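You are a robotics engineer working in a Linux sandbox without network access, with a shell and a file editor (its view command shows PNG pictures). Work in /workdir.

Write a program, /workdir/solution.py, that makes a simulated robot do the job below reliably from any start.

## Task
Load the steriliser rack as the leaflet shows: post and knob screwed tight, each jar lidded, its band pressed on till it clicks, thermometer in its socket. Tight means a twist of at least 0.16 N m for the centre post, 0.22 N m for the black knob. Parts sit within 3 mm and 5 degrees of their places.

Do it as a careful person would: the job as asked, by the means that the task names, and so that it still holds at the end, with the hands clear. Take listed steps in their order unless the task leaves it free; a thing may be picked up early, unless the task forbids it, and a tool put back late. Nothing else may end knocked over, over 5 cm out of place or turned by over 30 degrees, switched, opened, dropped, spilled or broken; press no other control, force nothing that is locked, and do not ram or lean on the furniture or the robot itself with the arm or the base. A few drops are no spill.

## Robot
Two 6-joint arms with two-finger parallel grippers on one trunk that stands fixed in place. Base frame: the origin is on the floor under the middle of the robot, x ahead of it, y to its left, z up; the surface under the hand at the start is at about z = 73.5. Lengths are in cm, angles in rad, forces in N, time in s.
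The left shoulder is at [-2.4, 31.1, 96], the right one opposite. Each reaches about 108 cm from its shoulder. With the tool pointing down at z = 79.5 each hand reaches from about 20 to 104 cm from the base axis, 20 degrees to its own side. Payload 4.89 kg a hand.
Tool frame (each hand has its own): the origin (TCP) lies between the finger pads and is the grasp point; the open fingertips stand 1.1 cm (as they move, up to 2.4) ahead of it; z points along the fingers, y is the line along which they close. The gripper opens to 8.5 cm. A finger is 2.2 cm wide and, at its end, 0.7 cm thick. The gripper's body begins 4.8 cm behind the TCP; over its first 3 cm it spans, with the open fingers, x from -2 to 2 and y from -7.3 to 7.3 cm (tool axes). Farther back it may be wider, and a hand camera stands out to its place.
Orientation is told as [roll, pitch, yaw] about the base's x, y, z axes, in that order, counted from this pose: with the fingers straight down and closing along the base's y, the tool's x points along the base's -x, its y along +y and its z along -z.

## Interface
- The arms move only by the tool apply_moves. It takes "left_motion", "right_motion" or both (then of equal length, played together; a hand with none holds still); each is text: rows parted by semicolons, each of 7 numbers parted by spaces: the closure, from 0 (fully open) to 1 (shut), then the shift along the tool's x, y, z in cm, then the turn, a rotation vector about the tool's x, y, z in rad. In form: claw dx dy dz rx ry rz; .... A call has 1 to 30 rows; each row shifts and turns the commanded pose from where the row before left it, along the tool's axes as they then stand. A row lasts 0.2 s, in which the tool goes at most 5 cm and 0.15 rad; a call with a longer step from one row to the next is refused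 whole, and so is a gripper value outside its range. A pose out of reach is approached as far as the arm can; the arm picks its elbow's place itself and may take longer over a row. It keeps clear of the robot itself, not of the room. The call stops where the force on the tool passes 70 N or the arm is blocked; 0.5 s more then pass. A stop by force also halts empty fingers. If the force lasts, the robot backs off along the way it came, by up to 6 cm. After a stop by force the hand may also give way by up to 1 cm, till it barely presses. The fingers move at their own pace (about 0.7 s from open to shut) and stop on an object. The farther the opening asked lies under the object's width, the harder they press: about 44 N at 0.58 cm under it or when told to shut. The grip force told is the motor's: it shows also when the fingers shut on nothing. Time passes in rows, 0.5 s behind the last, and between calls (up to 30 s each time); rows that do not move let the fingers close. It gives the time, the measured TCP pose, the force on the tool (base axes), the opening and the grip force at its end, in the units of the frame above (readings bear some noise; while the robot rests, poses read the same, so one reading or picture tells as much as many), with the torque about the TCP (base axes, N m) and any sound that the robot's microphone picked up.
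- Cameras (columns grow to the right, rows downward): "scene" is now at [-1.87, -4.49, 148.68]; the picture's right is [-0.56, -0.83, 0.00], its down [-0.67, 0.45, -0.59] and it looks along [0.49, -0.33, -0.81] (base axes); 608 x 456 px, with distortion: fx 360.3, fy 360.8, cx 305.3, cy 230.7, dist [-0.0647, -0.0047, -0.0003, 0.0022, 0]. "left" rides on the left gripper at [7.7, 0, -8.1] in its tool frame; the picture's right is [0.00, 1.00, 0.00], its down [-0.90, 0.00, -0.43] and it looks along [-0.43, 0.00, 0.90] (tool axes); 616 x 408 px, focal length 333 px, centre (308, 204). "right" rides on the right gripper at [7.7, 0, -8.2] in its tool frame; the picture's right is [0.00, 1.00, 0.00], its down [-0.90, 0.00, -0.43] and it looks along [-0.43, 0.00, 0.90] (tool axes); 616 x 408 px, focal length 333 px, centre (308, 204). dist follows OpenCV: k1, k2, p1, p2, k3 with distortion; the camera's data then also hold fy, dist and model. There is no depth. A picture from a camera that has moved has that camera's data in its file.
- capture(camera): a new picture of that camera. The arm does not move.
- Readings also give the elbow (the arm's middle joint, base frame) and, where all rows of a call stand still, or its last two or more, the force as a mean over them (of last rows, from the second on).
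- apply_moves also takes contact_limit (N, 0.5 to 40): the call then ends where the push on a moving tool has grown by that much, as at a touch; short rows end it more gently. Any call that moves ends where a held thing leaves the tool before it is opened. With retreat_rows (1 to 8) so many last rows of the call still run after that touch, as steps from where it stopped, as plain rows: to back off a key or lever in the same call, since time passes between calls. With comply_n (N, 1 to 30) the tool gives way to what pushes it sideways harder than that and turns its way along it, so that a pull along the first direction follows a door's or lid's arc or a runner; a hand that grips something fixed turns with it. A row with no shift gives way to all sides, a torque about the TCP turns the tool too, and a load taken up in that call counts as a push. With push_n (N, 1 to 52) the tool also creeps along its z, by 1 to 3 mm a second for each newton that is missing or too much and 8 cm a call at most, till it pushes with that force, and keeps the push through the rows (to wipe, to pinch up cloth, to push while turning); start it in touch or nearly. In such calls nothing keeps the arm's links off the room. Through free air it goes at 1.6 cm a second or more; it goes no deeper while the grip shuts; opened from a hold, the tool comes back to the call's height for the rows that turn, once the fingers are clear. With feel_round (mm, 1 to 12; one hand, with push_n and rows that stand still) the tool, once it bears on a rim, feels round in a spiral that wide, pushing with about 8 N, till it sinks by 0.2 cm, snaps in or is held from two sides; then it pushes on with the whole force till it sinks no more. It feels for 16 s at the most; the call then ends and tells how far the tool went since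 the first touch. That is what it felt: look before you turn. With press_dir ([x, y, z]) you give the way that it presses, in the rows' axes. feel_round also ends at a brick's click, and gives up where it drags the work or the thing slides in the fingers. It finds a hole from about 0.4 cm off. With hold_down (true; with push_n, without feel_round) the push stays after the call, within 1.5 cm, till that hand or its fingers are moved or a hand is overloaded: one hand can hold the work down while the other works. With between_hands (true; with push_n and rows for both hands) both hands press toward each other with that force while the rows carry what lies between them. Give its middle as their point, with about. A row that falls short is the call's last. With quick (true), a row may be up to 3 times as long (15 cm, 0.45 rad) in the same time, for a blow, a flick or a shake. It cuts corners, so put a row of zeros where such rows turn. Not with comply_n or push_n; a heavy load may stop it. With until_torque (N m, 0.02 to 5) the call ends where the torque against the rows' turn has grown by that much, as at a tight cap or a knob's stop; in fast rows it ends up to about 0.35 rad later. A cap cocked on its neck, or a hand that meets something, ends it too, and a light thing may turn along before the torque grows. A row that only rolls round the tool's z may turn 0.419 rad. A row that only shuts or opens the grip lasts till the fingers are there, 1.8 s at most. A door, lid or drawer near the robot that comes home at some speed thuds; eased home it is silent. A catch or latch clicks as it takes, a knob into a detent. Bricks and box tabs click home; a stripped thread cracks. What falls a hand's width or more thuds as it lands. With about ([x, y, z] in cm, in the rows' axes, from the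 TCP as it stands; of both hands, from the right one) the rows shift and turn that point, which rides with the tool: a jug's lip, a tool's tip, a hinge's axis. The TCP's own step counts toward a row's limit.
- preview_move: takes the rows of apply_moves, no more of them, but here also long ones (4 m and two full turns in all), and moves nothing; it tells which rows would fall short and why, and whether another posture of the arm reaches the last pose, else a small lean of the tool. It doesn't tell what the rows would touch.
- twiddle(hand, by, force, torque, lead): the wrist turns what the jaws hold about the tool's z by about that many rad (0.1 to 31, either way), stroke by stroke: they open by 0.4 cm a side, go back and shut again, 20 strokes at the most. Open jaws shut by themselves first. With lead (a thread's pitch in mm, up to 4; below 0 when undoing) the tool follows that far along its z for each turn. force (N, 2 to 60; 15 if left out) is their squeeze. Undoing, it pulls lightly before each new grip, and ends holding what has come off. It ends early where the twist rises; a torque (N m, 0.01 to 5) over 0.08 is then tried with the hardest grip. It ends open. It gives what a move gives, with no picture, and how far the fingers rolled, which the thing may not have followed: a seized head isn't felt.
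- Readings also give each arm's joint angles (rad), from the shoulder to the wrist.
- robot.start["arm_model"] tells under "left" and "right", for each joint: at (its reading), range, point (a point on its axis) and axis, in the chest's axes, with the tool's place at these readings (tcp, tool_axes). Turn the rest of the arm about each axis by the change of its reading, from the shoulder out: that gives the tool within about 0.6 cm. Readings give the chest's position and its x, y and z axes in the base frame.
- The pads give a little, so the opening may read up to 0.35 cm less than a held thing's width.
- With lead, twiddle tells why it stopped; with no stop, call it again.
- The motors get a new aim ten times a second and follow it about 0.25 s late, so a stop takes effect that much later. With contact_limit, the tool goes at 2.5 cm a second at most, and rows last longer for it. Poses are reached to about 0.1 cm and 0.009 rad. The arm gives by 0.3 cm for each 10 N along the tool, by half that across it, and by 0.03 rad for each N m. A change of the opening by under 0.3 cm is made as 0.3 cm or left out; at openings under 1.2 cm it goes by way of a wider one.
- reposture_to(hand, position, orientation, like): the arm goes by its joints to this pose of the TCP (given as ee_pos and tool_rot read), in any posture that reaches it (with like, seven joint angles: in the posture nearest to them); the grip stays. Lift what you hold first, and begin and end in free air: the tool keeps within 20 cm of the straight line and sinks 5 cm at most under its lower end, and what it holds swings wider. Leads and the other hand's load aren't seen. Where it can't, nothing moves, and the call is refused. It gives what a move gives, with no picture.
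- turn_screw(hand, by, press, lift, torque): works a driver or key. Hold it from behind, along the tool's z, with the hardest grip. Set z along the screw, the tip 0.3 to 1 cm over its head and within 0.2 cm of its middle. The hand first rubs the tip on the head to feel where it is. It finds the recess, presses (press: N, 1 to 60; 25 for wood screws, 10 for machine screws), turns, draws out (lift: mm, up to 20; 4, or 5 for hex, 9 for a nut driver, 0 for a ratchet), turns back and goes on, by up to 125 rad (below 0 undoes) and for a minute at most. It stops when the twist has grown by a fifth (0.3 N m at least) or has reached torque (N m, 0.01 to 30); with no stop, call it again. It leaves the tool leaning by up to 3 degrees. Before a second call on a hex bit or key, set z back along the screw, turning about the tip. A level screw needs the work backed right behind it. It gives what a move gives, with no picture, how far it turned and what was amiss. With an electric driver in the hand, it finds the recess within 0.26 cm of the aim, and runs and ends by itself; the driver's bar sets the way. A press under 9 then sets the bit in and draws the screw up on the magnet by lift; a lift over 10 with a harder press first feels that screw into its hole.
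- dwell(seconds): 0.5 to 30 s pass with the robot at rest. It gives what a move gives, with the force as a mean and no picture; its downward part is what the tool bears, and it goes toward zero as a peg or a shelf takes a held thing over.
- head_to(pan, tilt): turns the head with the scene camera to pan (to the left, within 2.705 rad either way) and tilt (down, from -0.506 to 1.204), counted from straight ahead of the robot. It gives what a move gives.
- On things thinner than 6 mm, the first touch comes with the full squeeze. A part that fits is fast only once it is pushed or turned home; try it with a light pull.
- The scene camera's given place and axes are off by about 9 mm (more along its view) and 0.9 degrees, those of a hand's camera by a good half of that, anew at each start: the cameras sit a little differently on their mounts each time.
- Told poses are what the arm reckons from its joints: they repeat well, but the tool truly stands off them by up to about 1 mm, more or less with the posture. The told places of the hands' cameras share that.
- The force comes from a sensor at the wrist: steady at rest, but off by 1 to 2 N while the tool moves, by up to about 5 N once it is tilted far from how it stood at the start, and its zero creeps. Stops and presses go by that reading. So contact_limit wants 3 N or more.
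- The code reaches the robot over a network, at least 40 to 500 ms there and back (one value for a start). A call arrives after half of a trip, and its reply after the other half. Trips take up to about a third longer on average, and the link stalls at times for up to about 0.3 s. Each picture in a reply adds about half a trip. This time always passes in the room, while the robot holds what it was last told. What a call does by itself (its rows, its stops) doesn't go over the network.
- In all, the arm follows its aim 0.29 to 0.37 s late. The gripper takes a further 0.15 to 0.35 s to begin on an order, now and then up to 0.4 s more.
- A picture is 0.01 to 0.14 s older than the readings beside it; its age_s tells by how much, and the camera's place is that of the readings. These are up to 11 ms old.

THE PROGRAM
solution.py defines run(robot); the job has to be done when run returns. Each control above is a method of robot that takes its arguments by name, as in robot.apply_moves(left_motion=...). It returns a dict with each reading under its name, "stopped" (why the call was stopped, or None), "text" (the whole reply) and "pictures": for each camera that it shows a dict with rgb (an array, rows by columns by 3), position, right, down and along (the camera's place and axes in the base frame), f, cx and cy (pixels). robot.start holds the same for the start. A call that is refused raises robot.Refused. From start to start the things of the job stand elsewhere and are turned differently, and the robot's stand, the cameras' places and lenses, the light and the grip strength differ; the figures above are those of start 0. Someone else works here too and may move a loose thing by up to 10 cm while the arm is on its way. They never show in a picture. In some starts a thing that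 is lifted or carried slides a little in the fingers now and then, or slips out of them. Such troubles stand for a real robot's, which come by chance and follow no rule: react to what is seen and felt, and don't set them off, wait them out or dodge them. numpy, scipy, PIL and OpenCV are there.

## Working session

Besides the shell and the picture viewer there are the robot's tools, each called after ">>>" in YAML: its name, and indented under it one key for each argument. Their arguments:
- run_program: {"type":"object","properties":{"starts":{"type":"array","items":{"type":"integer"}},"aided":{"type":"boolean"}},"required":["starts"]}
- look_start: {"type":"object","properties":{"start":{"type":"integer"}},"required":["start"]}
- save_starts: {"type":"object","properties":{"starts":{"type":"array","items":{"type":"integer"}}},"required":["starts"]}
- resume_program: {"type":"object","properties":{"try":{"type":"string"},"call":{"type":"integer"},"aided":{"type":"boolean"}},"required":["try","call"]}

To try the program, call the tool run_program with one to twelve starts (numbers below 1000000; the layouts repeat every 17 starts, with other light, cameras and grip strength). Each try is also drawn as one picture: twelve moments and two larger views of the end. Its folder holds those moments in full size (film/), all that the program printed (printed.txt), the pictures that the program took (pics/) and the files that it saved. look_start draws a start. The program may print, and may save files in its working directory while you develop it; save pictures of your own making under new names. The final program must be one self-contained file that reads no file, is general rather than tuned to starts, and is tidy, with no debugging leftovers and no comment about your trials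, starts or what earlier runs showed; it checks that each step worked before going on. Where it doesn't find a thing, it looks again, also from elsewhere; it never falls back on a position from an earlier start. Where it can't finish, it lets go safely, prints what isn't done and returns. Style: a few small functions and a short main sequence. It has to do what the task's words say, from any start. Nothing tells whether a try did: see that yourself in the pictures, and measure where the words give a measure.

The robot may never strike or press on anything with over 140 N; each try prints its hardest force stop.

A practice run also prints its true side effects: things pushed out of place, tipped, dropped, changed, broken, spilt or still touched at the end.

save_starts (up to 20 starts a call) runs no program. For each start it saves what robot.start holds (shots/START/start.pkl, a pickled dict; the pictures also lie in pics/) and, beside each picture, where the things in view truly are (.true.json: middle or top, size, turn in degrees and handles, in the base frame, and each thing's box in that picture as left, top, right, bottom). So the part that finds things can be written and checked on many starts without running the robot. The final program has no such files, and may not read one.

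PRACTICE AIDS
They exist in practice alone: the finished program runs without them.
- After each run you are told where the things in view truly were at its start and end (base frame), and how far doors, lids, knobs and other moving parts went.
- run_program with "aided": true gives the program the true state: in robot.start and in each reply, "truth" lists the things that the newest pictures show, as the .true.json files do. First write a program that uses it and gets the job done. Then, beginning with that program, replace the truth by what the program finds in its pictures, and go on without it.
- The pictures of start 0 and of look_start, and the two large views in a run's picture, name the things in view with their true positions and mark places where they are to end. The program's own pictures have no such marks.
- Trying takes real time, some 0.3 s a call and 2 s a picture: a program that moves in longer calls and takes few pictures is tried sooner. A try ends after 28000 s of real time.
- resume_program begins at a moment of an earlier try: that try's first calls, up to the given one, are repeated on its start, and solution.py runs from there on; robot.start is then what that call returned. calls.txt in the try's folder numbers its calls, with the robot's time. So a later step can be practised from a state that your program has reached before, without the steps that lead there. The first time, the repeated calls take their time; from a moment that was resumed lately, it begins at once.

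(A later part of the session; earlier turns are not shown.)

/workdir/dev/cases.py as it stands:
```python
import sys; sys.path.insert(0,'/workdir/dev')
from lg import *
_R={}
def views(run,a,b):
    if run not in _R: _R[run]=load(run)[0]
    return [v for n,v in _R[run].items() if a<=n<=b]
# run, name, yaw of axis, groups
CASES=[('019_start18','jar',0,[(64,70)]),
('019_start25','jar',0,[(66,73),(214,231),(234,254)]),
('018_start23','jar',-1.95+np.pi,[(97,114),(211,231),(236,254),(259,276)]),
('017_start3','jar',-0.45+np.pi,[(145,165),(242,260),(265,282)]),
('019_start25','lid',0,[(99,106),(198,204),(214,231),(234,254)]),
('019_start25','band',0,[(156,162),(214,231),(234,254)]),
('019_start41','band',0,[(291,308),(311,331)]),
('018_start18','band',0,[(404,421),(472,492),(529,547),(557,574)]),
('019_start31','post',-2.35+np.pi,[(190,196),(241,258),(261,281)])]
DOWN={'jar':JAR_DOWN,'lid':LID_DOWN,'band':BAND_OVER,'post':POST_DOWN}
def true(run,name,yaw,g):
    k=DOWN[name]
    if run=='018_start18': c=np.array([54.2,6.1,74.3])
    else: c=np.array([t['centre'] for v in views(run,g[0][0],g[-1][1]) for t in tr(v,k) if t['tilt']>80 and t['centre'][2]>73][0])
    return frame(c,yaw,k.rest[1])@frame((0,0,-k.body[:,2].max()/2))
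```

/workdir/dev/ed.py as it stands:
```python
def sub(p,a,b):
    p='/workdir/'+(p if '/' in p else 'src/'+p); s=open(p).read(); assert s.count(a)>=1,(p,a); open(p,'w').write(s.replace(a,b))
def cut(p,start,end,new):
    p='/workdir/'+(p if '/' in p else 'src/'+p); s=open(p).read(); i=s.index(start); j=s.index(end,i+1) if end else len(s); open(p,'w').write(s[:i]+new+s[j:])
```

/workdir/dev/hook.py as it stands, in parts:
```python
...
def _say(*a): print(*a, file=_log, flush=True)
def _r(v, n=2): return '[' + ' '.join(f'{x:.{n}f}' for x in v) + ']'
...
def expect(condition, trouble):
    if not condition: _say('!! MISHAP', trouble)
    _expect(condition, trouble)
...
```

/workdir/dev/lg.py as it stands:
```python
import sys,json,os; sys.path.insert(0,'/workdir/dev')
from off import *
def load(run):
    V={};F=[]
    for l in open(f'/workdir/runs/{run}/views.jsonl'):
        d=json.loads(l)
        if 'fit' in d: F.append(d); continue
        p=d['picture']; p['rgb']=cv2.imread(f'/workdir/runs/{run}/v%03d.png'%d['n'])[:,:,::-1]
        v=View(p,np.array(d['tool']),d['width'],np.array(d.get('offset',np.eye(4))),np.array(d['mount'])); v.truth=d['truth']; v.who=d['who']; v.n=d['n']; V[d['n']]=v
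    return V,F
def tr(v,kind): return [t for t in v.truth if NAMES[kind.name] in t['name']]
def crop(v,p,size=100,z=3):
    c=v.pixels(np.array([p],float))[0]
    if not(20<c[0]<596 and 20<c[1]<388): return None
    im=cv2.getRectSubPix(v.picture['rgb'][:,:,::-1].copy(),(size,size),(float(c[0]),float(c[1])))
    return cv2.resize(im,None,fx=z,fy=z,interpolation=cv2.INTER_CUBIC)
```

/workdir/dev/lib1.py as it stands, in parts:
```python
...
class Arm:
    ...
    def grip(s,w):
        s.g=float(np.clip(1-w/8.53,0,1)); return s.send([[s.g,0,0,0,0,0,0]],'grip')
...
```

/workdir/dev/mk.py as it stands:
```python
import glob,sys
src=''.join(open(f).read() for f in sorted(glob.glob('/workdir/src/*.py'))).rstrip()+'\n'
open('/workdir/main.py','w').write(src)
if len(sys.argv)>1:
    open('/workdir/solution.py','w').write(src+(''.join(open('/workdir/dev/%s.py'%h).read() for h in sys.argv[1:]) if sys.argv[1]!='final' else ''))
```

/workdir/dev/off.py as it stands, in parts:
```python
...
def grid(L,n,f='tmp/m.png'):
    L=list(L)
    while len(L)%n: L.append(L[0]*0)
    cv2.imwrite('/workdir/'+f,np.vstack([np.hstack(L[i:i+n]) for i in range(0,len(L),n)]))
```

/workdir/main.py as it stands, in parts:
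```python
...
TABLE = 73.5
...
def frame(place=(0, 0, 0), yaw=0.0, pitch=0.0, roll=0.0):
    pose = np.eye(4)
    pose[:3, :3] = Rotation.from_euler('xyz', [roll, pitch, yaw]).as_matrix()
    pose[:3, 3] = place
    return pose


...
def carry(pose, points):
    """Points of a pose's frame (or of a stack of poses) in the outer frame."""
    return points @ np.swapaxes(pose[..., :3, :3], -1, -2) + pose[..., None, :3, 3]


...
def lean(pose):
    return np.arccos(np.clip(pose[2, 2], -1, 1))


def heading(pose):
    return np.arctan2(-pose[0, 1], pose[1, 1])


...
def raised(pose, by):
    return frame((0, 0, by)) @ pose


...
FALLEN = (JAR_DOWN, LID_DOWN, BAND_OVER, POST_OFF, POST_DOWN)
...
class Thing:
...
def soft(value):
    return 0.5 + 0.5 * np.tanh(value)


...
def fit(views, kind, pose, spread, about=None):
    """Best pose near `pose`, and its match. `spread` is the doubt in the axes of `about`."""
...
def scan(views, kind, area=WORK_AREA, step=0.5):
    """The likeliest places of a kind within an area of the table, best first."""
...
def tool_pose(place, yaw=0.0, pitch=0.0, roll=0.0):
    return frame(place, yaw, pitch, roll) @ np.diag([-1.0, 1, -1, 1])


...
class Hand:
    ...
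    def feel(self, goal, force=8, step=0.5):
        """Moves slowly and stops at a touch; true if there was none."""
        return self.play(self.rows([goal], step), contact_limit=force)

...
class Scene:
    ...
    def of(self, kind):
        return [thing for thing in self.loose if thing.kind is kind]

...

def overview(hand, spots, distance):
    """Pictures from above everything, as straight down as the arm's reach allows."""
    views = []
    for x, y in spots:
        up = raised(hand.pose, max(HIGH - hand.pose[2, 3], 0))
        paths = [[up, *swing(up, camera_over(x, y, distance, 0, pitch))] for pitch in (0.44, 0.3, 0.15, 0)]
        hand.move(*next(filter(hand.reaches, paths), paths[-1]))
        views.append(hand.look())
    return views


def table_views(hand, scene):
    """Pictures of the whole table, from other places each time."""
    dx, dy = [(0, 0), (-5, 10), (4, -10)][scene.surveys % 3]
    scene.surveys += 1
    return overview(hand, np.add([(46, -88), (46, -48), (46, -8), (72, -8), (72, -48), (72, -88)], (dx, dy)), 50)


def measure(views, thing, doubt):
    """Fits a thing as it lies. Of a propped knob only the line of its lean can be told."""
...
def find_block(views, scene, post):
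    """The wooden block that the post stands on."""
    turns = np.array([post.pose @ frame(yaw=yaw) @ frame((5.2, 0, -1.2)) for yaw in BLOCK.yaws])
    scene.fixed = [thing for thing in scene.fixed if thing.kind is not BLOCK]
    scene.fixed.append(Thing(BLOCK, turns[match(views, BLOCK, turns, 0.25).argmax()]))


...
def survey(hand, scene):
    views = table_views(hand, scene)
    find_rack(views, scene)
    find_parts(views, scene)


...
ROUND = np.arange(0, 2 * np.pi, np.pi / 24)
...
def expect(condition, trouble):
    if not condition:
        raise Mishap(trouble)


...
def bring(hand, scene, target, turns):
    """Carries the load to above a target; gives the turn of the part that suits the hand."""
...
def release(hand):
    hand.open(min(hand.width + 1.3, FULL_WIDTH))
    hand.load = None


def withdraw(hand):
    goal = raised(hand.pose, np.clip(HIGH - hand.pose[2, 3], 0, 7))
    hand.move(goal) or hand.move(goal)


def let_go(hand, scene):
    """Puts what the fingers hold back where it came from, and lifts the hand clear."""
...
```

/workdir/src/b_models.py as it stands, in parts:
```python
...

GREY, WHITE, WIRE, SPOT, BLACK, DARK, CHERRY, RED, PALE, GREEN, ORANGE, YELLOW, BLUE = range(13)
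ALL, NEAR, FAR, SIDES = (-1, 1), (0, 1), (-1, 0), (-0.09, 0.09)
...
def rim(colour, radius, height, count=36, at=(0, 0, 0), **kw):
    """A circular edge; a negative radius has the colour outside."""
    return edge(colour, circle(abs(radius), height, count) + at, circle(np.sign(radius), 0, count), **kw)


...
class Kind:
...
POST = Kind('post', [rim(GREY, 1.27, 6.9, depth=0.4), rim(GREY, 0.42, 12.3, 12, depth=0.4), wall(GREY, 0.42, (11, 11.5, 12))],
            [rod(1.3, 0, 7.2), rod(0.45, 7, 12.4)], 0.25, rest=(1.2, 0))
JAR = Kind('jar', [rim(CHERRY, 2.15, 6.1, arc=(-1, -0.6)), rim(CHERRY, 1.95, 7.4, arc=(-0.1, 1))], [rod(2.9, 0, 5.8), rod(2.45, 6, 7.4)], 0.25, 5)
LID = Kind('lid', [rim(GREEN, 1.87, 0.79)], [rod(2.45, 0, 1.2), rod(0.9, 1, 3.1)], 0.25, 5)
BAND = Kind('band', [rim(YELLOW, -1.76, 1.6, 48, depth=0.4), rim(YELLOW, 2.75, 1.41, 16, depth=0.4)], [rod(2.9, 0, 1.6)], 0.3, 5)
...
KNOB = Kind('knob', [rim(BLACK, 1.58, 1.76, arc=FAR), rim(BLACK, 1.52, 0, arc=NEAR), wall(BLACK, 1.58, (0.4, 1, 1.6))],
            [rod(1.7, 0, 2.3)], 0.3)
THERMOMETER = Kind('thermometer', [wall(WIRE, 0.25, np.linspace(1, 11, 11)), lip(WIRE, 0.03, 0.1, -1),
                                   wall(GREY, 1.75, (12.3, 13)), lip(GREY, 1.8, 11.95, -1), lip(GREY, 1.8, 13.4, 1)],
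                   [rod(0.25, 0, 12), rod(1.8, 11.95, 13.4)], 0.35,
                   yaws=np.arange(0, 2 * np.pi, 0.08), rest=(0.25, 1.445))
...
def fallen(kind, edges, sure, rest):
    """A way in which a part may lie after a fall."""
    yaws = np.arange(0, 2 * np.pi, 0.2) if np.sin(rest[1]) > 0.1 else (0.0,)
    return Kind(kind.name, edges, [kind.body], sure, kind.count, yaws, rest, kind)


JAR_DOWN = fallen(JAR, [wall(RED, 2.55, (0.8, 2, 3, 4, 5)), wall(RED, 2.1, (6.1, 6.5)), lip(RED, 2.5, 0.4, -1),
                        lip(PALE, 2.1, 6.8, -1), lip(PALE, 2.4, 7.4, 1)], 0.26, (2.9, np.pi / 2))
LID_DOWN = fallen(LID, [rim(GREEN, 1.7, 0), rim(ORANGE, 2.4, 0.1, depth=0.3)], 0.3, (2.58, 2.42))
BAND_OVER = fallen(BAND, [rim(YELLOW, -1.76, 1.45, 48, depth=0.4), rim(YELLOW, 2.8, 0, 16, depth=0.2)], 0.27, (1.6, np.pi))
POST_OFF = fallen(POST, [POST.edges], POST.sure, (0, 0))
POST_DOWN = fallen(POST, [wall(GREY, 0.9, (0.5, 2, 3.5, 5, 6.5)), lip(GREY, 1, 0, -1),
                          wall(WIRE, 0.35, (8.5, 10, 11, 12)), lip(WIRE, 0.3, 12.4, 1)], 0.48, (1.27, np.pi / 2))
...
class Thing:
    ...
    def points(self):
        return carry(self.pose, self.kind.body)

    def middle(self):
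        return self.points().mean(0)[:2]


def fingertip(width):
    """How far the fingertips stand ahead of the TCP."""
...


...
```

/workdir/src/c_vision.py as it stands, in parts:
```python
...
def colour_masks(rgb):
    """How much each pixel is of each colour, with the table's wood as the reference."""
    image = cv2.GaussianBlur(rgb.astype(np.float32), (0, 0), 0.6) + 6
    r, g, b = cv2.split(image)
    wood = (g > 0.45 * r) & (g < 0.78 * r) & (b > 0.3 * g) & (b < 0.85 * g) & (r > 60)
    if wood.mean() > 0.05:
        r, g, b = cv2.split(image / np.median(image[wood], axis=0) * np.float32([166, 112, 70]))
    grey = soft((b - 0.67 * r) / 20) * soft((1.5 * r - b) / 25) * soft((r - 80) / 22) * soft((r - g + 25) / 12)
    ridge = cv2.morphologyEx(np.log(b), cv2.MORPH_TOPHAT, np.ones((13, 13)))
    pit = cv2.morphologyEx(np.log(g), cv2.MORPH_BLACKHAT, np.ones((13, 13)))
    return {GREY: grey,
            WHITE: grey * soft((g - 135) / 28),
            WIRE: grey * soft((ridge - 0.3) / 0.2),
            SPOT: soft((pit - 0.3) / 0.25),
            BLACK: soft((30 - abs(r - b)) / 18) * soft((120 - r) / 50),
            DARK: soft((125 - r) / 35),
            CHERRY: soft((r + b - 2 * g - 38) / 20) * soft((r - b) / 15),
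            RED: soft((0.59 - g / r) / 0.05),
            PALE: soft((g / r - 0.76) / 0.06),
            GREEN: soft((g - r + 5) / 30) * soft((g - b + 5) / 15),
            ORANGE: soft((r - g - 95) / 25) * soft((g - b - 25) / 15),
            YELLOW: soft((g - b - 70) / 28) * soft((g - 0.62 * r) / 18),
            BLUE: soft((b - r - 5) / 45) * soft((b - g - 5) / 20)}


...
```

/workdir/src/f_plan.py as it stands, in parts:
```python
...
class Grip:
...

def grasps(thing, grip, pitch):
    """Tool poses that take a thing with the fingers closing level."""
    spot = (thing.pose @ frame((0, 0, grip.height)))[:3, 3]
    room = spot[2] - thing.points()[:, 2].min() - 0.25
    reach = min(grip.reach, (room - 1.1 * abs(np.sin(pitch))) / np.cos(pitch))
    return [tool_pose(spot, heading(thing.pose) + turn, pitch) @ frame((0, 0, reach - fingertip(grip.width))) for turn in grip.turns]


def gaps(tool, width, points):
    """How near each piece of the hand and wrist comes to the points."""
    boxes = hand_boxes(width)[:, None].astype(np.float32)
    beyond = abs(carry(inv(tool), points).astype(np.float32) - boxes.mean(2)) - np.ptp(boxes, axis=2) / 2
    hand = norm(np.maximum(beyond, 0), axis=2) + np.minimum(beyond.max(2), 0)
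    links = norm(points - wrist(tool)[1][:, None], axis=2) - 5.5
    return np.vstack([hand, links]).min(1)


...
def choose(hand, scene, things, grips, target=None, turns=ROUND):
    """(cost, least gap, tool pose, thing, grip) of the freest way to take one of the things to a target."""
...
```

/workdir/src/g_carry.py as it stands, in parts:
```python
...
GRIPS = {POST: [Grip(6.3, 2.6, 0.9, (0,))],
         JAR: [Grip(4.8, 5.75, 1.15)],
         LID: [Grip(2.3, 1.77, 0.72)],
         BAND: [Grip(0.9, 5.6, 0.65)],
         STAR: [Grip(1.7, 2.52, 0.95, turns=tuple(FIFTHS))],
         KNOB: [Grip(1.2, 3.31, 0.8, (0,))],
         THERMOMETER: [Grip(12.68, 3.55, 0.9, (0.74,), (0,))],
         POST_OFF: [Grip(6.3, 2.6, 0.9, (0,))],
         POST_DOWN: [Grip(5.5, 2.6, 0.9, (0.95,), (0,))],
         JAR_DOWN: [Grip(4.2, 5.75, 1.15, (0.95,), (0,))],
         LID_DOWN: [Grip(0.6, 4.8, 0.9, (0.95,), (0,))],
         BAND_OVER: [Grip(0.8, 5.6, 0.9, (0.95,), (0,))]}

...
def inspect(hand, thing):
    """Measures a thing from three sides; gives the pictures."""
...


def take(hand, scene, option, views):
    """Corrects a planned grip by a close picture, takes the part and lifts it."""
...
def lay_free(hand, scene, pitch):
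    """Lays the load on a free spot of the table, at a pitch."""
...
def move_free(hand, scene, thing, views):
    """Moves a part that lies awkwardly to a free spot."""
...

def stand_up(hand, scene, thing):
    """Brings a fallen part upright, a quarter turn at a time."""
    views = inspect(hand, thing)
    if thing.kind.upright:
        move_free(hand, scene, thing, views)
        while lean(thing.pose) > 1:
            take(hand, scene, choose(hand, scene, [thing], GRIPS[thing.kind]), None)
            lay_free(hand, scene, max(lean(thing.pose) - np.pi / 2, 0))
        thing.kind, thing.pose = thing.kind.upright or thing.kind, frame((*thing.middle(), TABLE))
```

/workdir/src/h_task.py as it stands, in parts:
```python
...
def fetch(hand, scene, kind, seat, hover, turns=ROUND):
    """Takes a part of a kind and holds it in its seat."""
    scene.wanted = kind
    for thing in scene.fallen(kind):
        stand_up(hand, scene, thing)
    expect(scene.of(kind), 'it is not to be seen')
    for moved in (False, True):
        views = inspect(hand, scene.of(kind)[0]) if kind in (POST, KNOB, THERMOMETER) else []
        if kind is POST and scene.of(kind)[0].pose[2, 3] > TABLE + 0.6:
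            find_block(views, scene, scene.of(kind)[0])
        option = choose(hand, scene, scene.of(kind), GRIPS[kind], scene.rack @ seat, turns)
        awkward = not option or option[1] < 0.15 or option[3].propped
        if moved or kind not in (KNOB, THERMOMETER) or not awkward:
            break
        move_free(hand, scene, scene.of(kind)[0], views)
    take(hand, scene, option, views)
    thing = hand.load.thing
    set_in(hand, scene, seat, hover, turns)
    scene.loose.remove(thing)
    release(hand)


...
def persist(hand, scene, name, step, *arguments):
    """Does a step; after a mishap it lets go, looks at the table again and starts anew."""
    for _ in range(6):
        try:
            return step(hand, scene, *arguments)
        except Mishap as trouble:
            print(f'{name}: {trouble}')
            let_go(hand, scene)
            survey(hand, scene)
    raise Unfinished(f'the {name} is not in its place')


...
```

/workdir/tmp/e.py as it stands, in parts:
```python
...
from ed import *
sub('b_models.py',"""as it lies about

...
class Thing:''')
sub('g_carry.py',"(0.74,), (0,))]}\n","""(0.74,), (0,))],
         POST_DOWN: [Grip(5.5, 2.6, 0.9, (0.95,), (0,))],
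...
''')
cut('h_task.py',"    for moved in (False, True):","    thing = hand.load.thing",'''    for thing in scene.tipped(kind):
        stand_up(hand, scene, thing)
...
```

View /workdir/tmp/m.png

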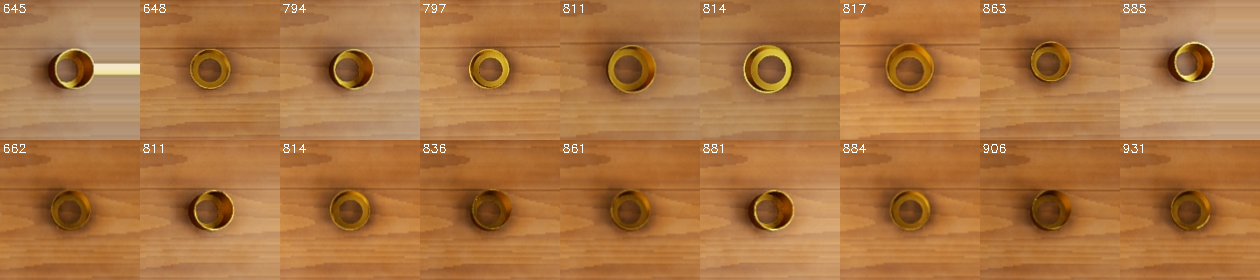

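```bash
cd /workdir && python - <<'E'
import sys; sys.path.insert(0,'dev')
from ed import *
cut('f_plan.py','def grasps(','def gaps(','''def grasps(thing, grip, pitch):
    """Tool poses that take a thing with the fingers closing level, clear of what it lies on."""
    spot = (thing.pose @ frame((0, 0, grip.height)))[:3, 3]
    spot[2] = max(spot[2], thing.points()[:, 2].min() + 0.25 + grip.reach * np.cos(pitch) + 1.1 * abs(np.sin(pitch)))
    return [tool_pose(spot, heading(thing.pose) + turn, pitch) @ frame((0, 0, grip.reach - fingertip(grip.width))) for turn in grip.turns]


''')
sub('b_models.py',"[rim(GREEN, 1.7, 0), rim(ORANGE, 2.4, 0.1, depth=0.3)], 0.3, (2.58, 2.42))","[rim(GREEN, 1.7, 0.3), rim(ORANGE, 2.4, 0.42, depth=0.3)], 0.3, (2.8, 2.4))")
sub('g_carry.py',"LID_DOWN: [Grip(0.6, 4.8, 0.9,","LID_DOWN: [Grip(0.7, 4.85, 1.4,")
sub('g_carry.py',"BAND_OVER: [Grip(0.8, 5.6, 0.9,","BAND_OVER: [Grip(0.8, 5.65, 1.1,")
cut('g_carry.py','def stand_up(',None,'''def is_awkward(option):
    return not option or option[1] < 0.15 or option[3].propped


def stand_up(hand, scene, thing):
    """Brings a fallen part upright, a quarter turn at a time."""
    views = inspect(hand, thing)
    if lean(thing.pose) > 1 and is_awkward(choose(hand, scene, [thing], GRIPS[thing.kind])):
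        move_free(hand, scene, thing, views)
        views = inspect(hand, thing)
    while lean(thing.pose) > 1:
        take(hand, scene, choose(hand, scene, [thing], GRIPS[thing.kind]), views)
        lay_free(hand, scene, max(lean(thing.pose) - np.pi / 2, 0))
        views = None
    if thing.kind.upright:
        thing.kind, thing.pose = thing.kind.upright, frame((*thing.middle(), TABLE))


''')
sub('h_task.py',"""        awkward = not option or option[1] < 0.15 or option[3].propped
        if moved or kind not in (KNOB, THERMOMETER) or not awkward:""","""        if moved or kind not in (KNOB, THERMOMETER) or not is_awkward(option):""")
sub('g_carry.py',"         POST_OFF: [Grip(6.3, 2.6, 0.9, (0,))],\n","")
E
python dev/mk.py; cat > tmp/var.py <<'E'
import sys; sys.path.insert(0,'dev')
from cases import *
_cm=M.colour_masks
def cm(rgb):
    m=_cm(rgb)
    image = cv2.GaussianBlur(rgb.astype(np.float32), (0, 0), 0.6) + 6
    r, g, b = cv2.split(image)
    wood = (g > 0.45 * r) & (g < 0.78 * r) & (b > 0.3 * g) & (b < 0.85 * g) & (r > 60)
    r, g, b = cv2.split(image / np.median(image[wood], axis=0) * np.float32([166, 112, 70]))
    m[20]=soft((0.48-b/g)/0.08)
    m[21]=soft((0.53-b/g)/0.08)
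    m[22]=soft(((g-b)/r-0.36)/0.08)
    m[23]=soft(((g-b)/r-0.32)/0.06)
    return m
M.colour_masks=cm
G=[('020_start7',(32.5,-0.8),657,676),('020_start7',(32.5,-0.8),805,822),('020_start7',(32.5,-0.8),826,847),('020_start6',(37.5,-5.9),641,660),('020_start6',(37.5,-5.9),788,808),('020_start6',(37.5,-5.9),811,817),
('019_start25',(32.5,-6),214,231),('019_start25',(32.5,-6),234,254),('019_start41',(49,9),291,308),('018_start18',(54.4,6.2),404,421),('018_start18',(54.4,6.2),472,492),('020_start14',(32.5,-25.9),675,686),
('019_start25',(63,9.3),214,231),('019_start41',(62,-92),291,308),('019_start31',(32,-91),261,281),('019_start31',(32,-91),241,258),('020_start7',(47.9,-59.5),657,676)]
for nm,c in [('yellow',YELLOW),(20,20),(21,21),(22,22),(23,23)]:
    k=Kind('band',[rim(c, -1.76, 1.45, 48, depth=0.4), rim(c, 2.85, 0, 24, depth=0.2)],[BAND.body],0.3)
    u=Kind('band',[rim(c, -1.76, 1.6, 48, depth=0.4), rim(c, 2.75, 1.41, 16, depth=0.4)],[BAND.body],0.3)
    out=[]
    for run,p,a,b in G:
        vs=views(run,a,b)
        p1,s1=fit(vs,k,frame((*p,75.1),0,np.pi),(0.6,0.6,0,0,0,0)); p2,s2=fit(vs,u,frame((*p,73.5)),(0.6,0.6,0,0,0,0))
        out.append('%.2f/%.2f'%(s1,s2))
    print(nm,*out[:12],'| up:',*out[12:])
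E
python tmp/var.py
```

```text
yellow 0.08/0.12 0.24/0.15 0.07/0.06 0.27/0.19 0.33/0.21 0.46/0.25 0.42/0.25 0.30/0.29 0.35/0.31 0.42/0.30 0.39/0.21 0.57/0.19 | up: 0.33/0.82 0.68/0.79 0.31/0.19 0.62/0.68 0.34/0.86
20 0.29/0.24 0.46/0.25 0.22/0.19 0.44/0.23 0.45/0.23 0.51/0.30 0.45/0.27 0.42/0.38 0.55/0.38 0.49/0.28 0.57/0.36 0.53/0.26 | up: 0.26/0.42 0.36/0.34 0.30/0.20 0.39/0.33 0.28/0.38
21 0.18/0.13 0.33/0.24 0.13/0.10 0.40/0.22 0.36/0.24 0.41/0.26 0.37/0.25 0.31/0.29 0.46/0.33 0.43/0.27 0.46/0.37 0.43/0.24 | up: 0.23/0.39 0.28/0.33 0.21/0.15 0.31/0.29 0.26/0.33
22 0.39/0.36 0.45/0.23 0.41/0.35 0.46/0.25 0.47/0.25 0.59/0.31 0.49/0.26 0.50/0.45 0.54/0.44 0.46/0.33 0.61/0.37 0.58/0.27 | up: 0.24/0.45 0.41/0.38 0.36/0.22 0.42/0.36 0.32/0.42
23 0.30/0.24 0.37/0.24 0.25/0.24 0.43/0.22 0.41/0.27 0.49/0.31 0.40/0.25 0.37/0.35 0.43/0.39 0.43/0.34 0.52/0.38 0.47/0.26 | up: 0.24/0.42 0.37/0.34 0.27/0.20 0.34/0.32 0.30/0.39
```

```bash
cd /workdir && python - <<'E'
import sys; sys.path.insert(0,'dev')
from ed import *
sub('b_models.py','YELLOW, BLUE = range(13)','YELLOW, BRASS, BLUE = range(14)')
sub('c_vision.py',"            BLUE: soft(","            BRASS: soft(((g - b) / r - 0.36) / 0.08),\n            BLUE: soft(")
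sub('b_models.py',"[rim(YELLOW, -1.76, 1.45, 48, depth=0.4), rim(YELLOW, 2.8, 0, 16, depth=0.2)], 0.27,","[rim(BRASS, -1.76, 1.45, 48, depth=0.4), rim(BRASS, 2.85, 0, 24, depth=0.2)], 0.3,")
sub('h_task.py',"    for _ in range(6):\n        try:","    for _ in range(8):\n        try:")
E
cat > dev/exp.py <<'E'

def _tip(hand, scene, kind, down, pitches, rnd):
    g = GRIPS[down][0]
    things = scene.of(kind)
    for i, pitch in enumerate(pitches):
        grips = [Grip(g.height, g.width, g.reach, (-0.62,), tuple(ROUND) if i == 0 else (0,))]
        option = choose(hand, scene, things, grips)
        expect(option, 'no tipping grip')
        thing = option[3]; things = [thing]
        if i == 0: home = thing.middle()
        take(hand, scene, option, [] if i == 0 and kind is not POST else None)
        if i == 0:
            hand.load.held = hand.load.held @ frame(yaw=heading(hand.load.origin) - heading(thing.pose))
        thing.kind = down
        keep = GRIPS[down]
        if i + 1 < len(pitches): GRIPS[down] = [Grip(g.height, g.width, g.reach, (-0.62,), (0,))]
        try: lay_free(hand, scene, pitch)
        finally: GRIPS[down] = keep
    pitch = down.rest[1]; thing.pose = frame((*thing.pose[:2, 3], TABLE + down.rest[0]), heading(thing.pose), pitch)
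    take(hand, scene, choose(hand, scene, [thing], [Grip(g.height, g.width, 0.7, (0,), (0, np.pi))]), inspect(hand, thing))
    yaw = rnd.uniform(-3, 3); body = carry(frame(yaw=yaw, pitch=pitch), kind.body)
    spot = frame((*(home if kind is not POST else thing.middle()) - body.mean(0)[:2], TABLE - body[:, 2].min()), yaw, pitch)
    tool = spot @ bring(hand, scene, spot, (0,)) @ inv(hand.load.held)
    hand.feel(raised(tool, 1.5), 5, 1); hand.feel(raised(tool, -0.3), 4, 0.2)
    thing.pose = spot; release(hand); withdraw(hand)
    _say('   TIPPED', kind.name, _r(thing.middle()), heading(thing.pose), lean(thing.pose))
    return thing

def steps(scene):
    rnd = np.random.default_rng(int(abs(scene.rack[0, 3]) * 1000))
    def job(hand, scene, kind, down, pitches):
        try:
            if kind is POST: find_block(inspect(hand, scene.of(POST)[0]), scene, scene.of(POST)[0])
            _tip(hand, scene, kind, down, pitches, rnd)
        except Mishap as m: print('tipping', kind.name, m); let_go(hand, scene)
        scene.wanted = kind
        survey(hand, scene)
        print(kind.name, 'fallen seen:', [_r(t.middle(), 1) for t in scene.fallen(kind)])
    def right(hand, scene, kind):
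        expect(len(scene.of(kind) + scene.fallen(kind)) == kind.count, 'not seen')
        for thing in scene.fallen(kind):
            stand_up(hand, scene, thing)
            if kind is not POST: take(hand, scene, choose(hand, scene, [thing], GRIPS[kind]), []); let_go(hand, scene)
            print(kind.name, 'stood up')
    for todo in [(BAND, BAND_OVER, [np.pi / 2, np.pi]), (LID, LID_DOWN, [1.9]), (JAR, JAR_DOWN, [np.pi / 2]), (POST, POST_DOWN, [np.pi / 2])]:
        yield ('tip', job, *todo)
        yield (todo[0].name, right, todo[0])
    yield 'post', screw, POST, 1.7, 1.2, 1.6, 0.22
E
python dev/mk.py hook exp && python -c "import solution" && rm -f log.txt views.jsonl
```

```text
(no output)
```

>>> run_program:
  starts: [1,6,7,14,2,10]
  aided: true

```text
start 1: the program ran to its end; ended at 1575 s after 676 calls; force stops 0; side effects: none; picture: runs/021_start1/film.png
truly, at the start (base frame, cm): steriliser rack middle [67.9, -44.9, 76.3], turned 178.0 degrees; jar of cherries middle [52.1, -29.5, 77.2], turned -171.0 degrees; jar of cherries middle [40.6, -23.6, 77.2], turned 53.0 degrees; jar of cherries middle [52.6, -13.1, 77.2], turned -36.0 degrees; jar of cherries middle [42.7, -9.0, 77.2], turned -50.0 degrees; jar of cherries middle [65.2, -29.0, 77.2], turned -98.0 degrees; glass lid middle [72.4, -93.2, 75.0], turned -95.0 degrees; glass lid middle [64.2, -79.9, 75.0], turned -39.0 degrees; glass lid middle [43.0, -93.0, 75.0], turned 127.0 degrees; glass lid middle [43.0, -76.9, 75.0], turned 24.0 degrees; glass lid middle [52.9, -82.4, 75.0], turned 2.0 degrees; blue hold-down star middle [70.0, -12.1, 74.8], turned -54.0 degrees; dial thermometer middle [56.5, -74.1, 74.6], turned 57.0 degrees; brass band middle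 [37.1, -56.1, 74.3], turned -165.0 degrees; brass band middle [62.4, -61.1, 74.3], turned 96.0 degrees; brass band middle [49.0, -39.1, 74.3], turned 177.0 degrees
truly, at the end (base frame, cm): steriliser rack middle [67.9, -44.9, 76.3], turned 177.0 degrees; jar of cherries middle [52.1, -29.5, 77.2], turned -171.0 degrees; jar of cherries middle [40.6, -23.6, 77.2], turned 53.0 degrees; jar of cherries middle [52.6, -13.1, 77.2], turned -36.0 degrees; jar of cherries middle [42.5, -4.8, 77.2], turned -22.0 degrees; jar of cherries middle [65.2, -29.0, 77.2], turned -98.0 degrees; glass lid middle [64.2, -79.9, 75.0], turned -39.0 degrees; glass lid middle [43.1, -86.3, 75.1], turned -91.0 degrees; blue hold-down star middle [70.0, -12.1, 74.8], turned -54.0 degrees; dial thermometer middle [56.5, -74.1, 74.6], turned 57.0 degrees; centre post middle [67.9, -44.9, 80.9], turned -49.0 degrees; brass band middle [62.4, -61.1, 74.3], turned 96.0 degrees; brass band middle [49.0, -39.1, 74.3], turned 177.0 degrees; brass band middle [48.6, -65.0, 74.3], turned -158.0 degrees; black knob middle [70.7, -58.9, 74.6], turned 176.0 degrees; leaflet middle [91.1, -22.0, 86.8], turned -90.0 degrees
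band fallen seen: ['[53.8 7.8]']
band stood up
tipping lid the fingers missed it
lid fallen seen: []
jar fallen seen: []
jar: not seen
jar: not seen
jar: not seen
jar: not seen
jar: not seen
jar: not seen
jar stood up
post fallen seen: ['[48.2 -49.7]']
post stood up
The rack is loaded.
calls 676 real 1783 s

start 6: the program ran to its end; ended at 1095 s after 528 calls; force stops 0; side effects: none; picture: runs/021_start6/film.png
truly, at the start (base frame, cm): steriliser rack middle [58.6, -46.0, 76.3], turned -90.0 degrees; jar of cherries middle [41.9, -33.6, 77.2], turned -147.0 degrees; jar of cherries middle [43.0, -23.7, 77.2], turned -52.0 degrees; jar of cherries middle [47.5, -10.7, 77.2], turned 157.0 degrees; jar of cherries middle [36.8, -2.5, 77.2], turned 36.0 degrees; jar of cherries middle [67.4, -28.8, 77.2], turned 12.0 degrees; glass lid middle [51.3, -93.5, 75.0], turned -178.0 degrees; glass lid middle [50.9, -82.9, 75.0], turned -80.0 degrees; glass lid middle [58.7, -85.8, 75.0], turned 90.0 degrees; glass lid middle [53.0, -101.1, 75.0], turned -79.0 degrees; blue hold-down star middle [64.7, -12.1, 74.8], turned -52.0 degrees; dial thermometer middle [44.6, -58.5, 74.6], turned -31.0 degrees; centre post middle [69.3, -72.3, 80.9], turned -89.0 degrees; brass band middle [46.2, -74.4, 74.3], turned 108.0 degrees; brass band middle [64.1, -62.4, 74.3], turned 62.0 degrees; brass band middle [57.0, -74.1, 74.3], turned -132.0 degrees
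truly, at the end (base frame, cm): steriliser rack middle [58.6, -45.9, 76.3], turned -91.0 degrees; jar of cherries middle [41.9, -33.6, 77.2], turned -147.0 degrees; jar of cherries middle [43.0, -23.7, 77.2], turned -52.0 degrees; jar of cherries middle [47.5, -10.7, 77.2], turned 157.0 degrees; jar of cherries middle [37.6, -5.8, 77.2], turned 65.0 degrees; jar of cherries middle [67.4, -28.8, 77.2], turned 12.0 degrees; glass lid middle [50.9, -82.9, 75.0], turned -80.0 degrees; glass lid middle [58.7, -85.8, 75.0], turned 90.0 degrees; blue hold-down star middle [64.7, -12.1, 74.8], turned -52.0 degrees; dial thermometer middle [44.6, -58.5, 74.6], turned -31.0 degrees; centre post middle [58.6, -45.9, 80.9], turned -69.0 degrees; brass band middle [46.2, -74.4, 74.3], turned 108.0 degrees; brass band middle [64.1, -62.4, 74.3], turned 62.0 degrees; brass band middle [37.4, -45.8, 74.3], turned 89.0 degrees; brass band middle [64.7, -94.0, 74.3], turned -8.0 degrees; brass band middle [48.7, 7.2, 74.3], turned 43.0 degrees
band fallen seen: ['[57.1 -73.8]']
band stood up
tipping lid the fingers missed it
lid fallen seen: []
jar fallen seen: []
jar: not seen
jar stood up
tipping post there is no room to lay it down
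post fallen seen: []
The rack is loaded.
calls 528 real 1301 s

start 7: the program ran to its end; ended at 523 s after 278 calls; force stops 0; side effects: none; picture: runs/021_start7/film.png
truly, at the start (base frame, cm): steriliser rack middle [53.8, -40.8, 76.3], turned -89.0 degrees; jar of cherries middle [51.5, -24.5, 77.2], turned 123.0 degrees; jar of cherries middle [34.1, -5.4, 77.2], turned -125.0 degrees; jar of cherries middle [44.4, -3.0, 77.2], turned -76.0 degrees; jar of cherries middle [28.9, 5.4, 77.2], turned -61.0 degrees; jar of cherries middle [36.2, -22.1, 77.2], turned -110.0 degrees; glass lid middle [34.3, -42.6, 75.0], turned 13.0 degrees; glass lid middle [28.6, -66.4, 75.0], turned 94.0 degrees; glass lid middle [46.2, -82.7, 75.0], turned 65.0 degrees; glass lid middle [39.7, -64.6, 75.0], turned 35.0 degrees; glass lid middle [47.3, -93.5, 75.0], turned -124.0 degrees; blue hold-down star middle [60.0, -7.1, 74.8], turned -54.0 degrees; dial thermometer middle [36.0, -59.7, 74.6], turned -7.0 degrees; centre post middle [56.9, -68.3, 80.9], turned -103.0 degrees; brass band middle [28.7, -77.1, 74.3], turned -101.0 degrees; brass band middle [47.9, -59.5, 74.3], turned 8.0 degrees
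truly, at the end (base frame, cm): steriliser rack middle [53.8, -40.8, 76.3], turned -89.0 degrees; jar of cherries middle [51.5, -24.5, 77.2], turned 123.0 degrees; jar of cherries middle [34.1, -5.4, 77.2], turned -125.0 degrees; jar of cherries middle [44.4, -3.0, 77.2], turned -76.0 degrees; jar of cherries middle [28.9, 5.4, 77.2], turned -61.0 degrees; jar of cherries middle [36.2, -22.1, 77.2], turned -110.0 degrees; glass lid middle [34.3, -42.6, 75.0], turned 13.0 degrees; glass lid middle [28.6, -66.4, 75.0], turned 94.0 degrees; glass lid middle [46.2, -82.7, 75.0], turned 65.0 degrees; glass lid middle [47.3, -93.5, 75.0], turned -124.0 degrees; blue hold-down star middle [60.0, -7.1, 74.8], turned -54.0 degrees; centre post middle [56.9, -68.3, 80.9], turned -103.0 degrees; brass band middle [28.7, -77.1, 74.3], turned -101.0 degrees; brass band middle [47.9, -59.5, 74.3], turned 8.0 degrees; brass band middle [38.6, -75.9, 76.2], turned -136.0 degrees; brass band middle [31.3, -86.0, 74.3], turned -9.0 degrees
tipping band there is no room to lay it down
band fallen seen: []
band: not seen
band: not seen
band: not seen
band: not seen
band: not seen
band: not seen
band: not seen
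band: not seen
Not done: the band is not in its place.
calls 278 real 745 s

start 14: the program ran to its end; ended at 1812 s after 818 calls; force stops 0; side effects: none; picture: runs/021_start14/film.png
truly, at the start (base frame, cm): steriliser rack middle [53.6, -46.0, 76.3], turned -90.0 degrees; jar of cherries middle [35.3, -51.1, 77.2], turned -116.0 degrees; jar of cherries middle [34.0, -12.1, 77.2], turned -113.0 degrees; jar of cherries middle [34.8, -40.3, 77.2], turned 72.0 degrees; jar of cherries middle [49.0, 6.6, 77.2], turned 78.0 degrees; jar of cherries middle [56.3, -28.5, 77.2], turned 15.0 degrees; glass lid middle [36.3, -62.3, 75.0], turned -72.0 degrees; glass lid middle [41.3, -70.4, 75.0], turned -111.0 degrees; glass lid middle [44.5, -83.6, 75.0], turned 104.0 degrees; glass lid middle [63.7, -91.5, 75.0], turned -94.0 degrees; glass lid middle [54.4, -94.5, 75.0], turned -65.0 degrees; blue hold-down star middle [55.0, -10.3, 74.8], turned -176.0 degrees; dial thermometer middle [58.6, -63.7, 74.6], turned 168.0 degrees; centre post middle [63.4, -69.6, 80.9], turned -87.0 degrees; brass band middle [49.9, -62.0, 74.3], turned -138.0 degrees; brass band middle [53.7, -71.6, 74.3], turned -82.0 degrees
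truly, at the end (base frame, cm): steriliser rack middle [53.6, -46.0, 76.3], turned -90.0 degrees; jar of cherries middle [34.0, -12.1, 77.2], turned -113.0 degrees; jar of cherries middle [34.8, -40.3, 77.2], turned 72.0 degrees; jar of cherries middle [44.6, -31.0, 77.2], turned 46.0 degrees; jar of cherries middle [56.3, -28.5, 77.2], turned 15.0 degrees; glass lid middle [44.5, -83.6, 75.0], turned 104.0 degrees; glass lid middle [38.1, -25.6, 75.0], turned -83.0 degrees; glass lid middle [54.4, -94.5, 75.0], turned -65.0 degrees; blue hold-down star middle [55.0, -10.3, 74.8], turned -176.0 degrees; dial thermometer middle [58.6, -63.7, 74.6], turned 168.0 degrees; centre post middle [32.9, -86.8, 74.8], turned 163.0 degrees; brass band middle [49.9, -62.0, 74.3], turned -138.0 degrees; brass band middle [53.7, -71.6, 74.3], turned -82.0 degrees; brass band middle [54.4, -83.3, 74.3], turned 153.0 degrees; brass band middle [44.0, -93.4, 74.3], turned 58.0 degrees; brass band middle [26.9, -2.9, 74.3], turned -106.0 degrees
band fallen seen: []
lid fallen seen: ['[63.8 -91.5]']
lid stood up
jar fallen seen: ['[49.2 6.6]']
jar stood up
post fallen seen: ['[32.8 -86.2]']
post: there is no room to lay it down
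post: there is no room to lay it down
post: there is no room to lay it down
post: there is no room to lay it down
post: there is no room to lay it down
post: there is no room to lay it down
post: there is no room to lay it down
post: there is no room to lay it down
Not done: the post is not in its place.
calls 818 real 2065 s

start 2: the program ran to its end; ended at 1304 s after 666 calls; force stops 0; side effects: none; picture: runs/021_start2/film.png
truly, at the start (base frame, cm): steriliser rack middle [58.6, -51.0, 76.3], turned -90.0 degrees; jar of cherries middle [42.5, -42.0, 77.2], turned 115.0 degrees; jar of cherries middle [39.7, -32.3, 77.2], turned 2.0 degrees; jar of cherries middle [43.7, -22.4, 77.2], turned -98.0 degrees; jar of cherries middle [37.5, -11.5, 77.2], turned 77.0 degrees; jar of cherries middle [71.5, -34.1, 77.2], turned -96.0 degrees; glass lid middle [41.8, -57.1, 75.0], turned -6.0 degrees; glass lid middle [70.2, -93.7, 75.0], turned -134.0 degrees; glass lid middle [40.7, -66.2, 75.0], turned 58.0 degrees; glass lid middle [38.9, -78.5, 75.0], turned 78.0 degrees; glass lid middle [47.7, -103.9, 75.0], turned -90.0 degrees; blue hold-down star middle [61.4, -16.9, 74.8], turned -46.0 degrees; dial thermometer middle [45.1, -71.5, 74.6], turned -32.0 degrees; centre post middle [67.2, -75.8, 80.9], turned -90.0 degrees; brass band middle [67.0, -67.6, 74.3], turned -148.0 degrees; brass band middle [55.0, -80.0, 74.3], turned -74.0 degrees
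truly, at the end (base frame, cm): steriliser rack middle [58.6, -50.9, 76.3], turned -90.0 degrees; jar of cherries middle [42.5, -42.0, 77.2], turned 115.0 degrees; jar of cherries middle [39.7, -32.3, 77.2], turned 2.0 degrees; jar of cherries middle [43.7, -22.4, 77.2], turned -98.0 degrees; jar of cherries middle [37.5, -11.5, 77.2], turned 77.0 degrees; jar of cherries middle [49.4, -30.8, 77.2], turned 105.0 degrees; glass lid middle [41.8, -57.1, 75.0], turned -6.0 degrees; glass lid middle [70.2, -93.7, 75.0], turned -134.0 degrees; glass lid middle [40.7, -66.2, 75.0], turned 58.0 degrees; blue hold-down star middle [61.4, -16.9, 74.8], turned -46.0 degrees; dial thermometer middle [45.1, -71.5, 74.6], turned -32.0 degrees; centre post middle [58.6, -50.9, 80.9], turned -70.0 degrees; brass band middle [67.0, -67.6, 74.3], turned -148.0 degrees; brass band middle [55.0, -80.0, 74.3], turned -74.0 degrees; brass band middle [57.6, -93.0, 74.3], turned -175.0 degrees; brass band middle [36.4, -90.9, 74.3], turned 166.0 degrees
band fallen seen: ['[70.9 2.4]']
band stood up
lid fallen seen: ['[48.8 -104.5]']
lid stood up
jar fallen seen: []
jar: not seen
jar stood up
tipping post there is no room to lay it down
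post fallen seen: []
The rack is loaded.
calls 666 real 1500 s

start 10: the program ran to its end; ended at 1335 s after 640 calls; force stops 0; side effects: none; picture: runs/021_start10/film.png
truly, at the start (base frame, cm): steriliser rack middle [64.8, -46.5, 76.3], turned -88.0 degrees; jar of cherries middle [36.7, -30.2, 77.2], turned 153.0 degrees; jar of cherries middle [46.6, -36.9, 77.2], turned -6.0 degrees; jar of cherries middle [46.7, -23.1, 77.2], turned -49.0 degrees; jar of cherries middle [44.2, -7.1, 77.2], turned -97.0 degrees; jar of cherries middle [72.3, -30.0, 77.2], turned 38.0 degrees; glass lid middle [58.0, -67.4, 75.0], turned -165.0 degrees; glass lid middle [43.4, -45.5, 75.0], turned 95.0 degrees; glass lid middle [61.8, -86.1, 75.0], turned -168.0 degrees; glass lid middle [63.3, -93.5, 75.0], turned -170.0 degrees; blue hold-down star middle [66.2, -12.6, 74.8], turned -45.0 degrees; dial thermometer middle [77.1, -69.9, 75.3], turned -44.0 degrees; centre post middle [73.1, -69.5, 80.9], turned -84.0 degrees; brass band middle [72.3, -61.8, 74.3], turned 90.0 degrees; brass band middle [34.8, -79.5, 74.3], turned 124.0 degrees; brass band middle [55.6, -76.1, 74.3], turned -61.0 degrees
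truly, at the end (base frame, cm): steriliser rack middle [64.8, -46.5, 76.3], turned -88.0 degrees; jar of cherries middle [36.7, -30.2, 77.2], turned 153.0 degrees; jar of cherries middle [46.6, -36.9, 77.2], turned -6.0 degrees; jar of cherries middle [46.7, -23.1, 77.2], turned -49.0 degrees; jar of cherries middle [42.2, -6.5, 77.2], turned -93.0 degrees; jar of cherries middle [72.3, -30.0, 77.2], turned 38.0 degrees; glass lid middle [58.0, -67.4, 75.0], turned -165.0 degrees; glass lid middle [43.4, -45.5, 75.0], turned 95.0 degrees; blue hold-down star middle [66.2, -12.6, 74.8], turned -45.0 degrees; dial thermometer middle [77.1, -69.9, 75.3], turned -44.0 degrees; centre post middle [64.8, -46.5, 80.9], turned -33.0 degrees; brass band middle [72.3, -61.8, 74.3], turned 90.0 degrees; brass band middle [55.6, -76.1, 74.3], turned -61.0 degrees; brass band middle [73.2, 5.0, 74.3], turned -142.0 degrees; black knob middle [65.6, -69.6, 74.6], turned -34.0 degrees; leaflet middle [91.1, -22.0, 86.8], turned -90.0 degrees
band fallen seen: ['[34.9 -79.4]']
band stood up
lid fallen seen: ['[54.9 -100.0]']
lid stood up
jar fallen seen: ['[44.5 -7.0]']
jar stood up
post fallen seen: []
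post: not seen
post stood up
The rack is loaded.
calls 640 real 1521 s
```

```bash
cd /workdir; for r in 1 6 7 14 2 10; do echo "== $r"; awk '/^[0-9]+ /{n=$1} /MISHAP|TIPPED/{print n, $0}' runs/021_start$r/log.txt | sed 's/!! MISHAP//; s/   / /' | cut -c1-40 | tr '\n' ';'; echo; done
cat > dev/t_fallen.py <<'E'
import sys; sys.path.insert(0,'dev')
from cases import *
def report(run,kind,a,b,p):
    V=load(run)[0]
    S=[v for v in V.values() if 'table_views' in v.who]
    for g in [S[i:i+6] for i in range(0,len(S),6)]:
        if not a<=g[0].n<=b: continue
        out=[]
        for f in [kind]+[f for f in FALLEN if f.upright is kind]:
            for i,(q,s0) in enumerate(scan(g,f)):
                t=Thing(f,q)
                if norm(t.middle()-p)<4:
                    t,s=measure(g,t,0.6); out.append('%s#%d %.2f/%.2f d%.1f'%('U' if f is kind else 'F',i,s0,s,norm(t.middle()-p)))
        n=sum(crop(v,[*p,76]) is not None for v in g)
        print(run,kind.name,g[0].n,'views',n,*out,sep=' | ',flush=True)
E

```

```text
== 1
97  TIPPED band [53.76 7.52] -2.74593206;227  the fingers missed it;298  TIPPED jar [42.78 -8.91] -0.0938131;318  not seen;340  not seen;365  not seen;388  not seen;410  not seen;435  not seen;591  TIPPED post [48.26 -49.98] 0.815513;
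== 6
95  TIPPED band [57.02 -74.00] -2.719509;263  the fingers missed it;337  TIPPED jar [36.67 -2.41] 0.08409419;357  not seen;
== 7
88  not seen;113  not seen;136  not seen;158  not seen;183  not seen;206  not seen;228  not seen;253  not seen;
== 14
97  TIPPED band [43.96 -93.45] 1.0175197;162  TIPPED lid [63.76 -91.47] 2.5014738;301  TIPPED jar [49.00 6.58] 1.657617032;420  TIPPED post [32.46 -86.07] -1.88935;
== 2
112  TIPPED band [70.65 2.10] -1.5363102;290  TIPPED lid [47.89 -103.82] -2.01175;450  TIPPED jar [71.60 -33.98] -0.421583;470  not seen;
== 10
100  TIPPED band [34.78 -79.55] -1.22767;227  TIPPED lid [54.96 -100.00] 0.024468;373  TIPPED jar [44.28 -6.96] -1.5351781;493  TIPPED post [47.40 -57.14] 0.807286;512  not seen;
```

```bash
cd /workdir && (python - <<'E' > tmp/f1.txt &
import sys; sys.path.insert(0,'dev')
from t_fallen import *
report('021_start1',JAR,298,460,(42.8,-8.9))
report('021_start1',LID,227,250,(43.1,-86.3))
E
python - <<'E' > tmp/f2.txt
import sys; sys.path.insert(0,'dev')
from t_fallen import *
report('021_start6',JAR,337,380,(36.7,-2.4))
report('021_start2',JAR,450,490,(71.6,-34))
report('021_start14',BAND,97,110,(44,-93.4))
report('021_start10',POST,493,535,(47.4,-57.1))
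E
wait); cat tmp/f1.txt tmp/f2.txt; python - <<'E'
import sys; sys.path.insert(0,'dev')
from lg import *
L=[]
for run,p,a,b in [('021_start1',(42.8,-8.9,76.3),298,460),('021_start1',(43.1,-86.3,75),227,460),('021_start6',(36.7,-2.4,76.3),337,400),('021_start2',(71.6,-34,76.3),450,510),('021_start14',(44,-93.4,74.3),97,330),('021_start10',(47.4,-57.1,74.8),493,550)]:
    V,F=load(run)
    C=[(n,crop(v,p,140,1)) for n,v in V.items() if a<=n<=b and 'overview' in v.who]
    C=[(n,c) for n,c in C if c is not None][:9]
    for n,c in C: cv2.putText(c,str(n),(2,12),0,.4,(255,255,255))
    L+= [c for n,c in C]+[np.zeros((140,140,3),np.uint8)]*(9-len(C))
grid(L,9)
E
```

```text
021_start1 | jar | 301 | views | 2 | U#4 0.14/0.16 d1.7
021_start1 | jar | 324 | views | 3 | U#4 0.13/0.08 d3.4
021_start1 | jar | 346 | views | 1
021_start1 | jar | 371 | views | 2 | U#4 0.14/0.14 d1.7
021_start1 | jar | 394 | views | 3 | U#4 0.13/0.09 d3.4
021_start1 | jar | 416 | views | 1
021_start1 | jar | 441 | views | 2 | U#4 0.13/0.16 d1.7 | F#7 0.33/0.39 d1.7
021_start1 | lid | 233 | views | 2 | U#4 0.46/0.29 d0.2 | F#0 0.35/0.25 d0.0
021_start6 | jar | 340 | views | 1 | U#4 0.17/0.21 d1.2 | F#4 0.34/0.26 d1.8
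021_start6 | jar | 363 | views | 2 | U#4 0.15/0.09 d1.2 | F#0 0.50/0.39 d0.5 | F#2 0.35/0.39 d0.5
021_start2 | jar | 453 | views | 4
021_start2 | jar | 476 | views | 2 | U#7 0.10/0.08 d2.9 | F#3 0.36/0.39 d0.2
021_start14 | band | 100 | views | 2 | U#4 0.68/0.48 d0.8 | F#0 0.79/0.40 d0.3
021_start10 | post | 496 | views | 4 | F#0 0.67/0.48 d0.2
021_start10 | post | 518 | views | 3 | U#3 0.39/0.29 d3.6 | F#0 0.73/0.56 d0.3
```

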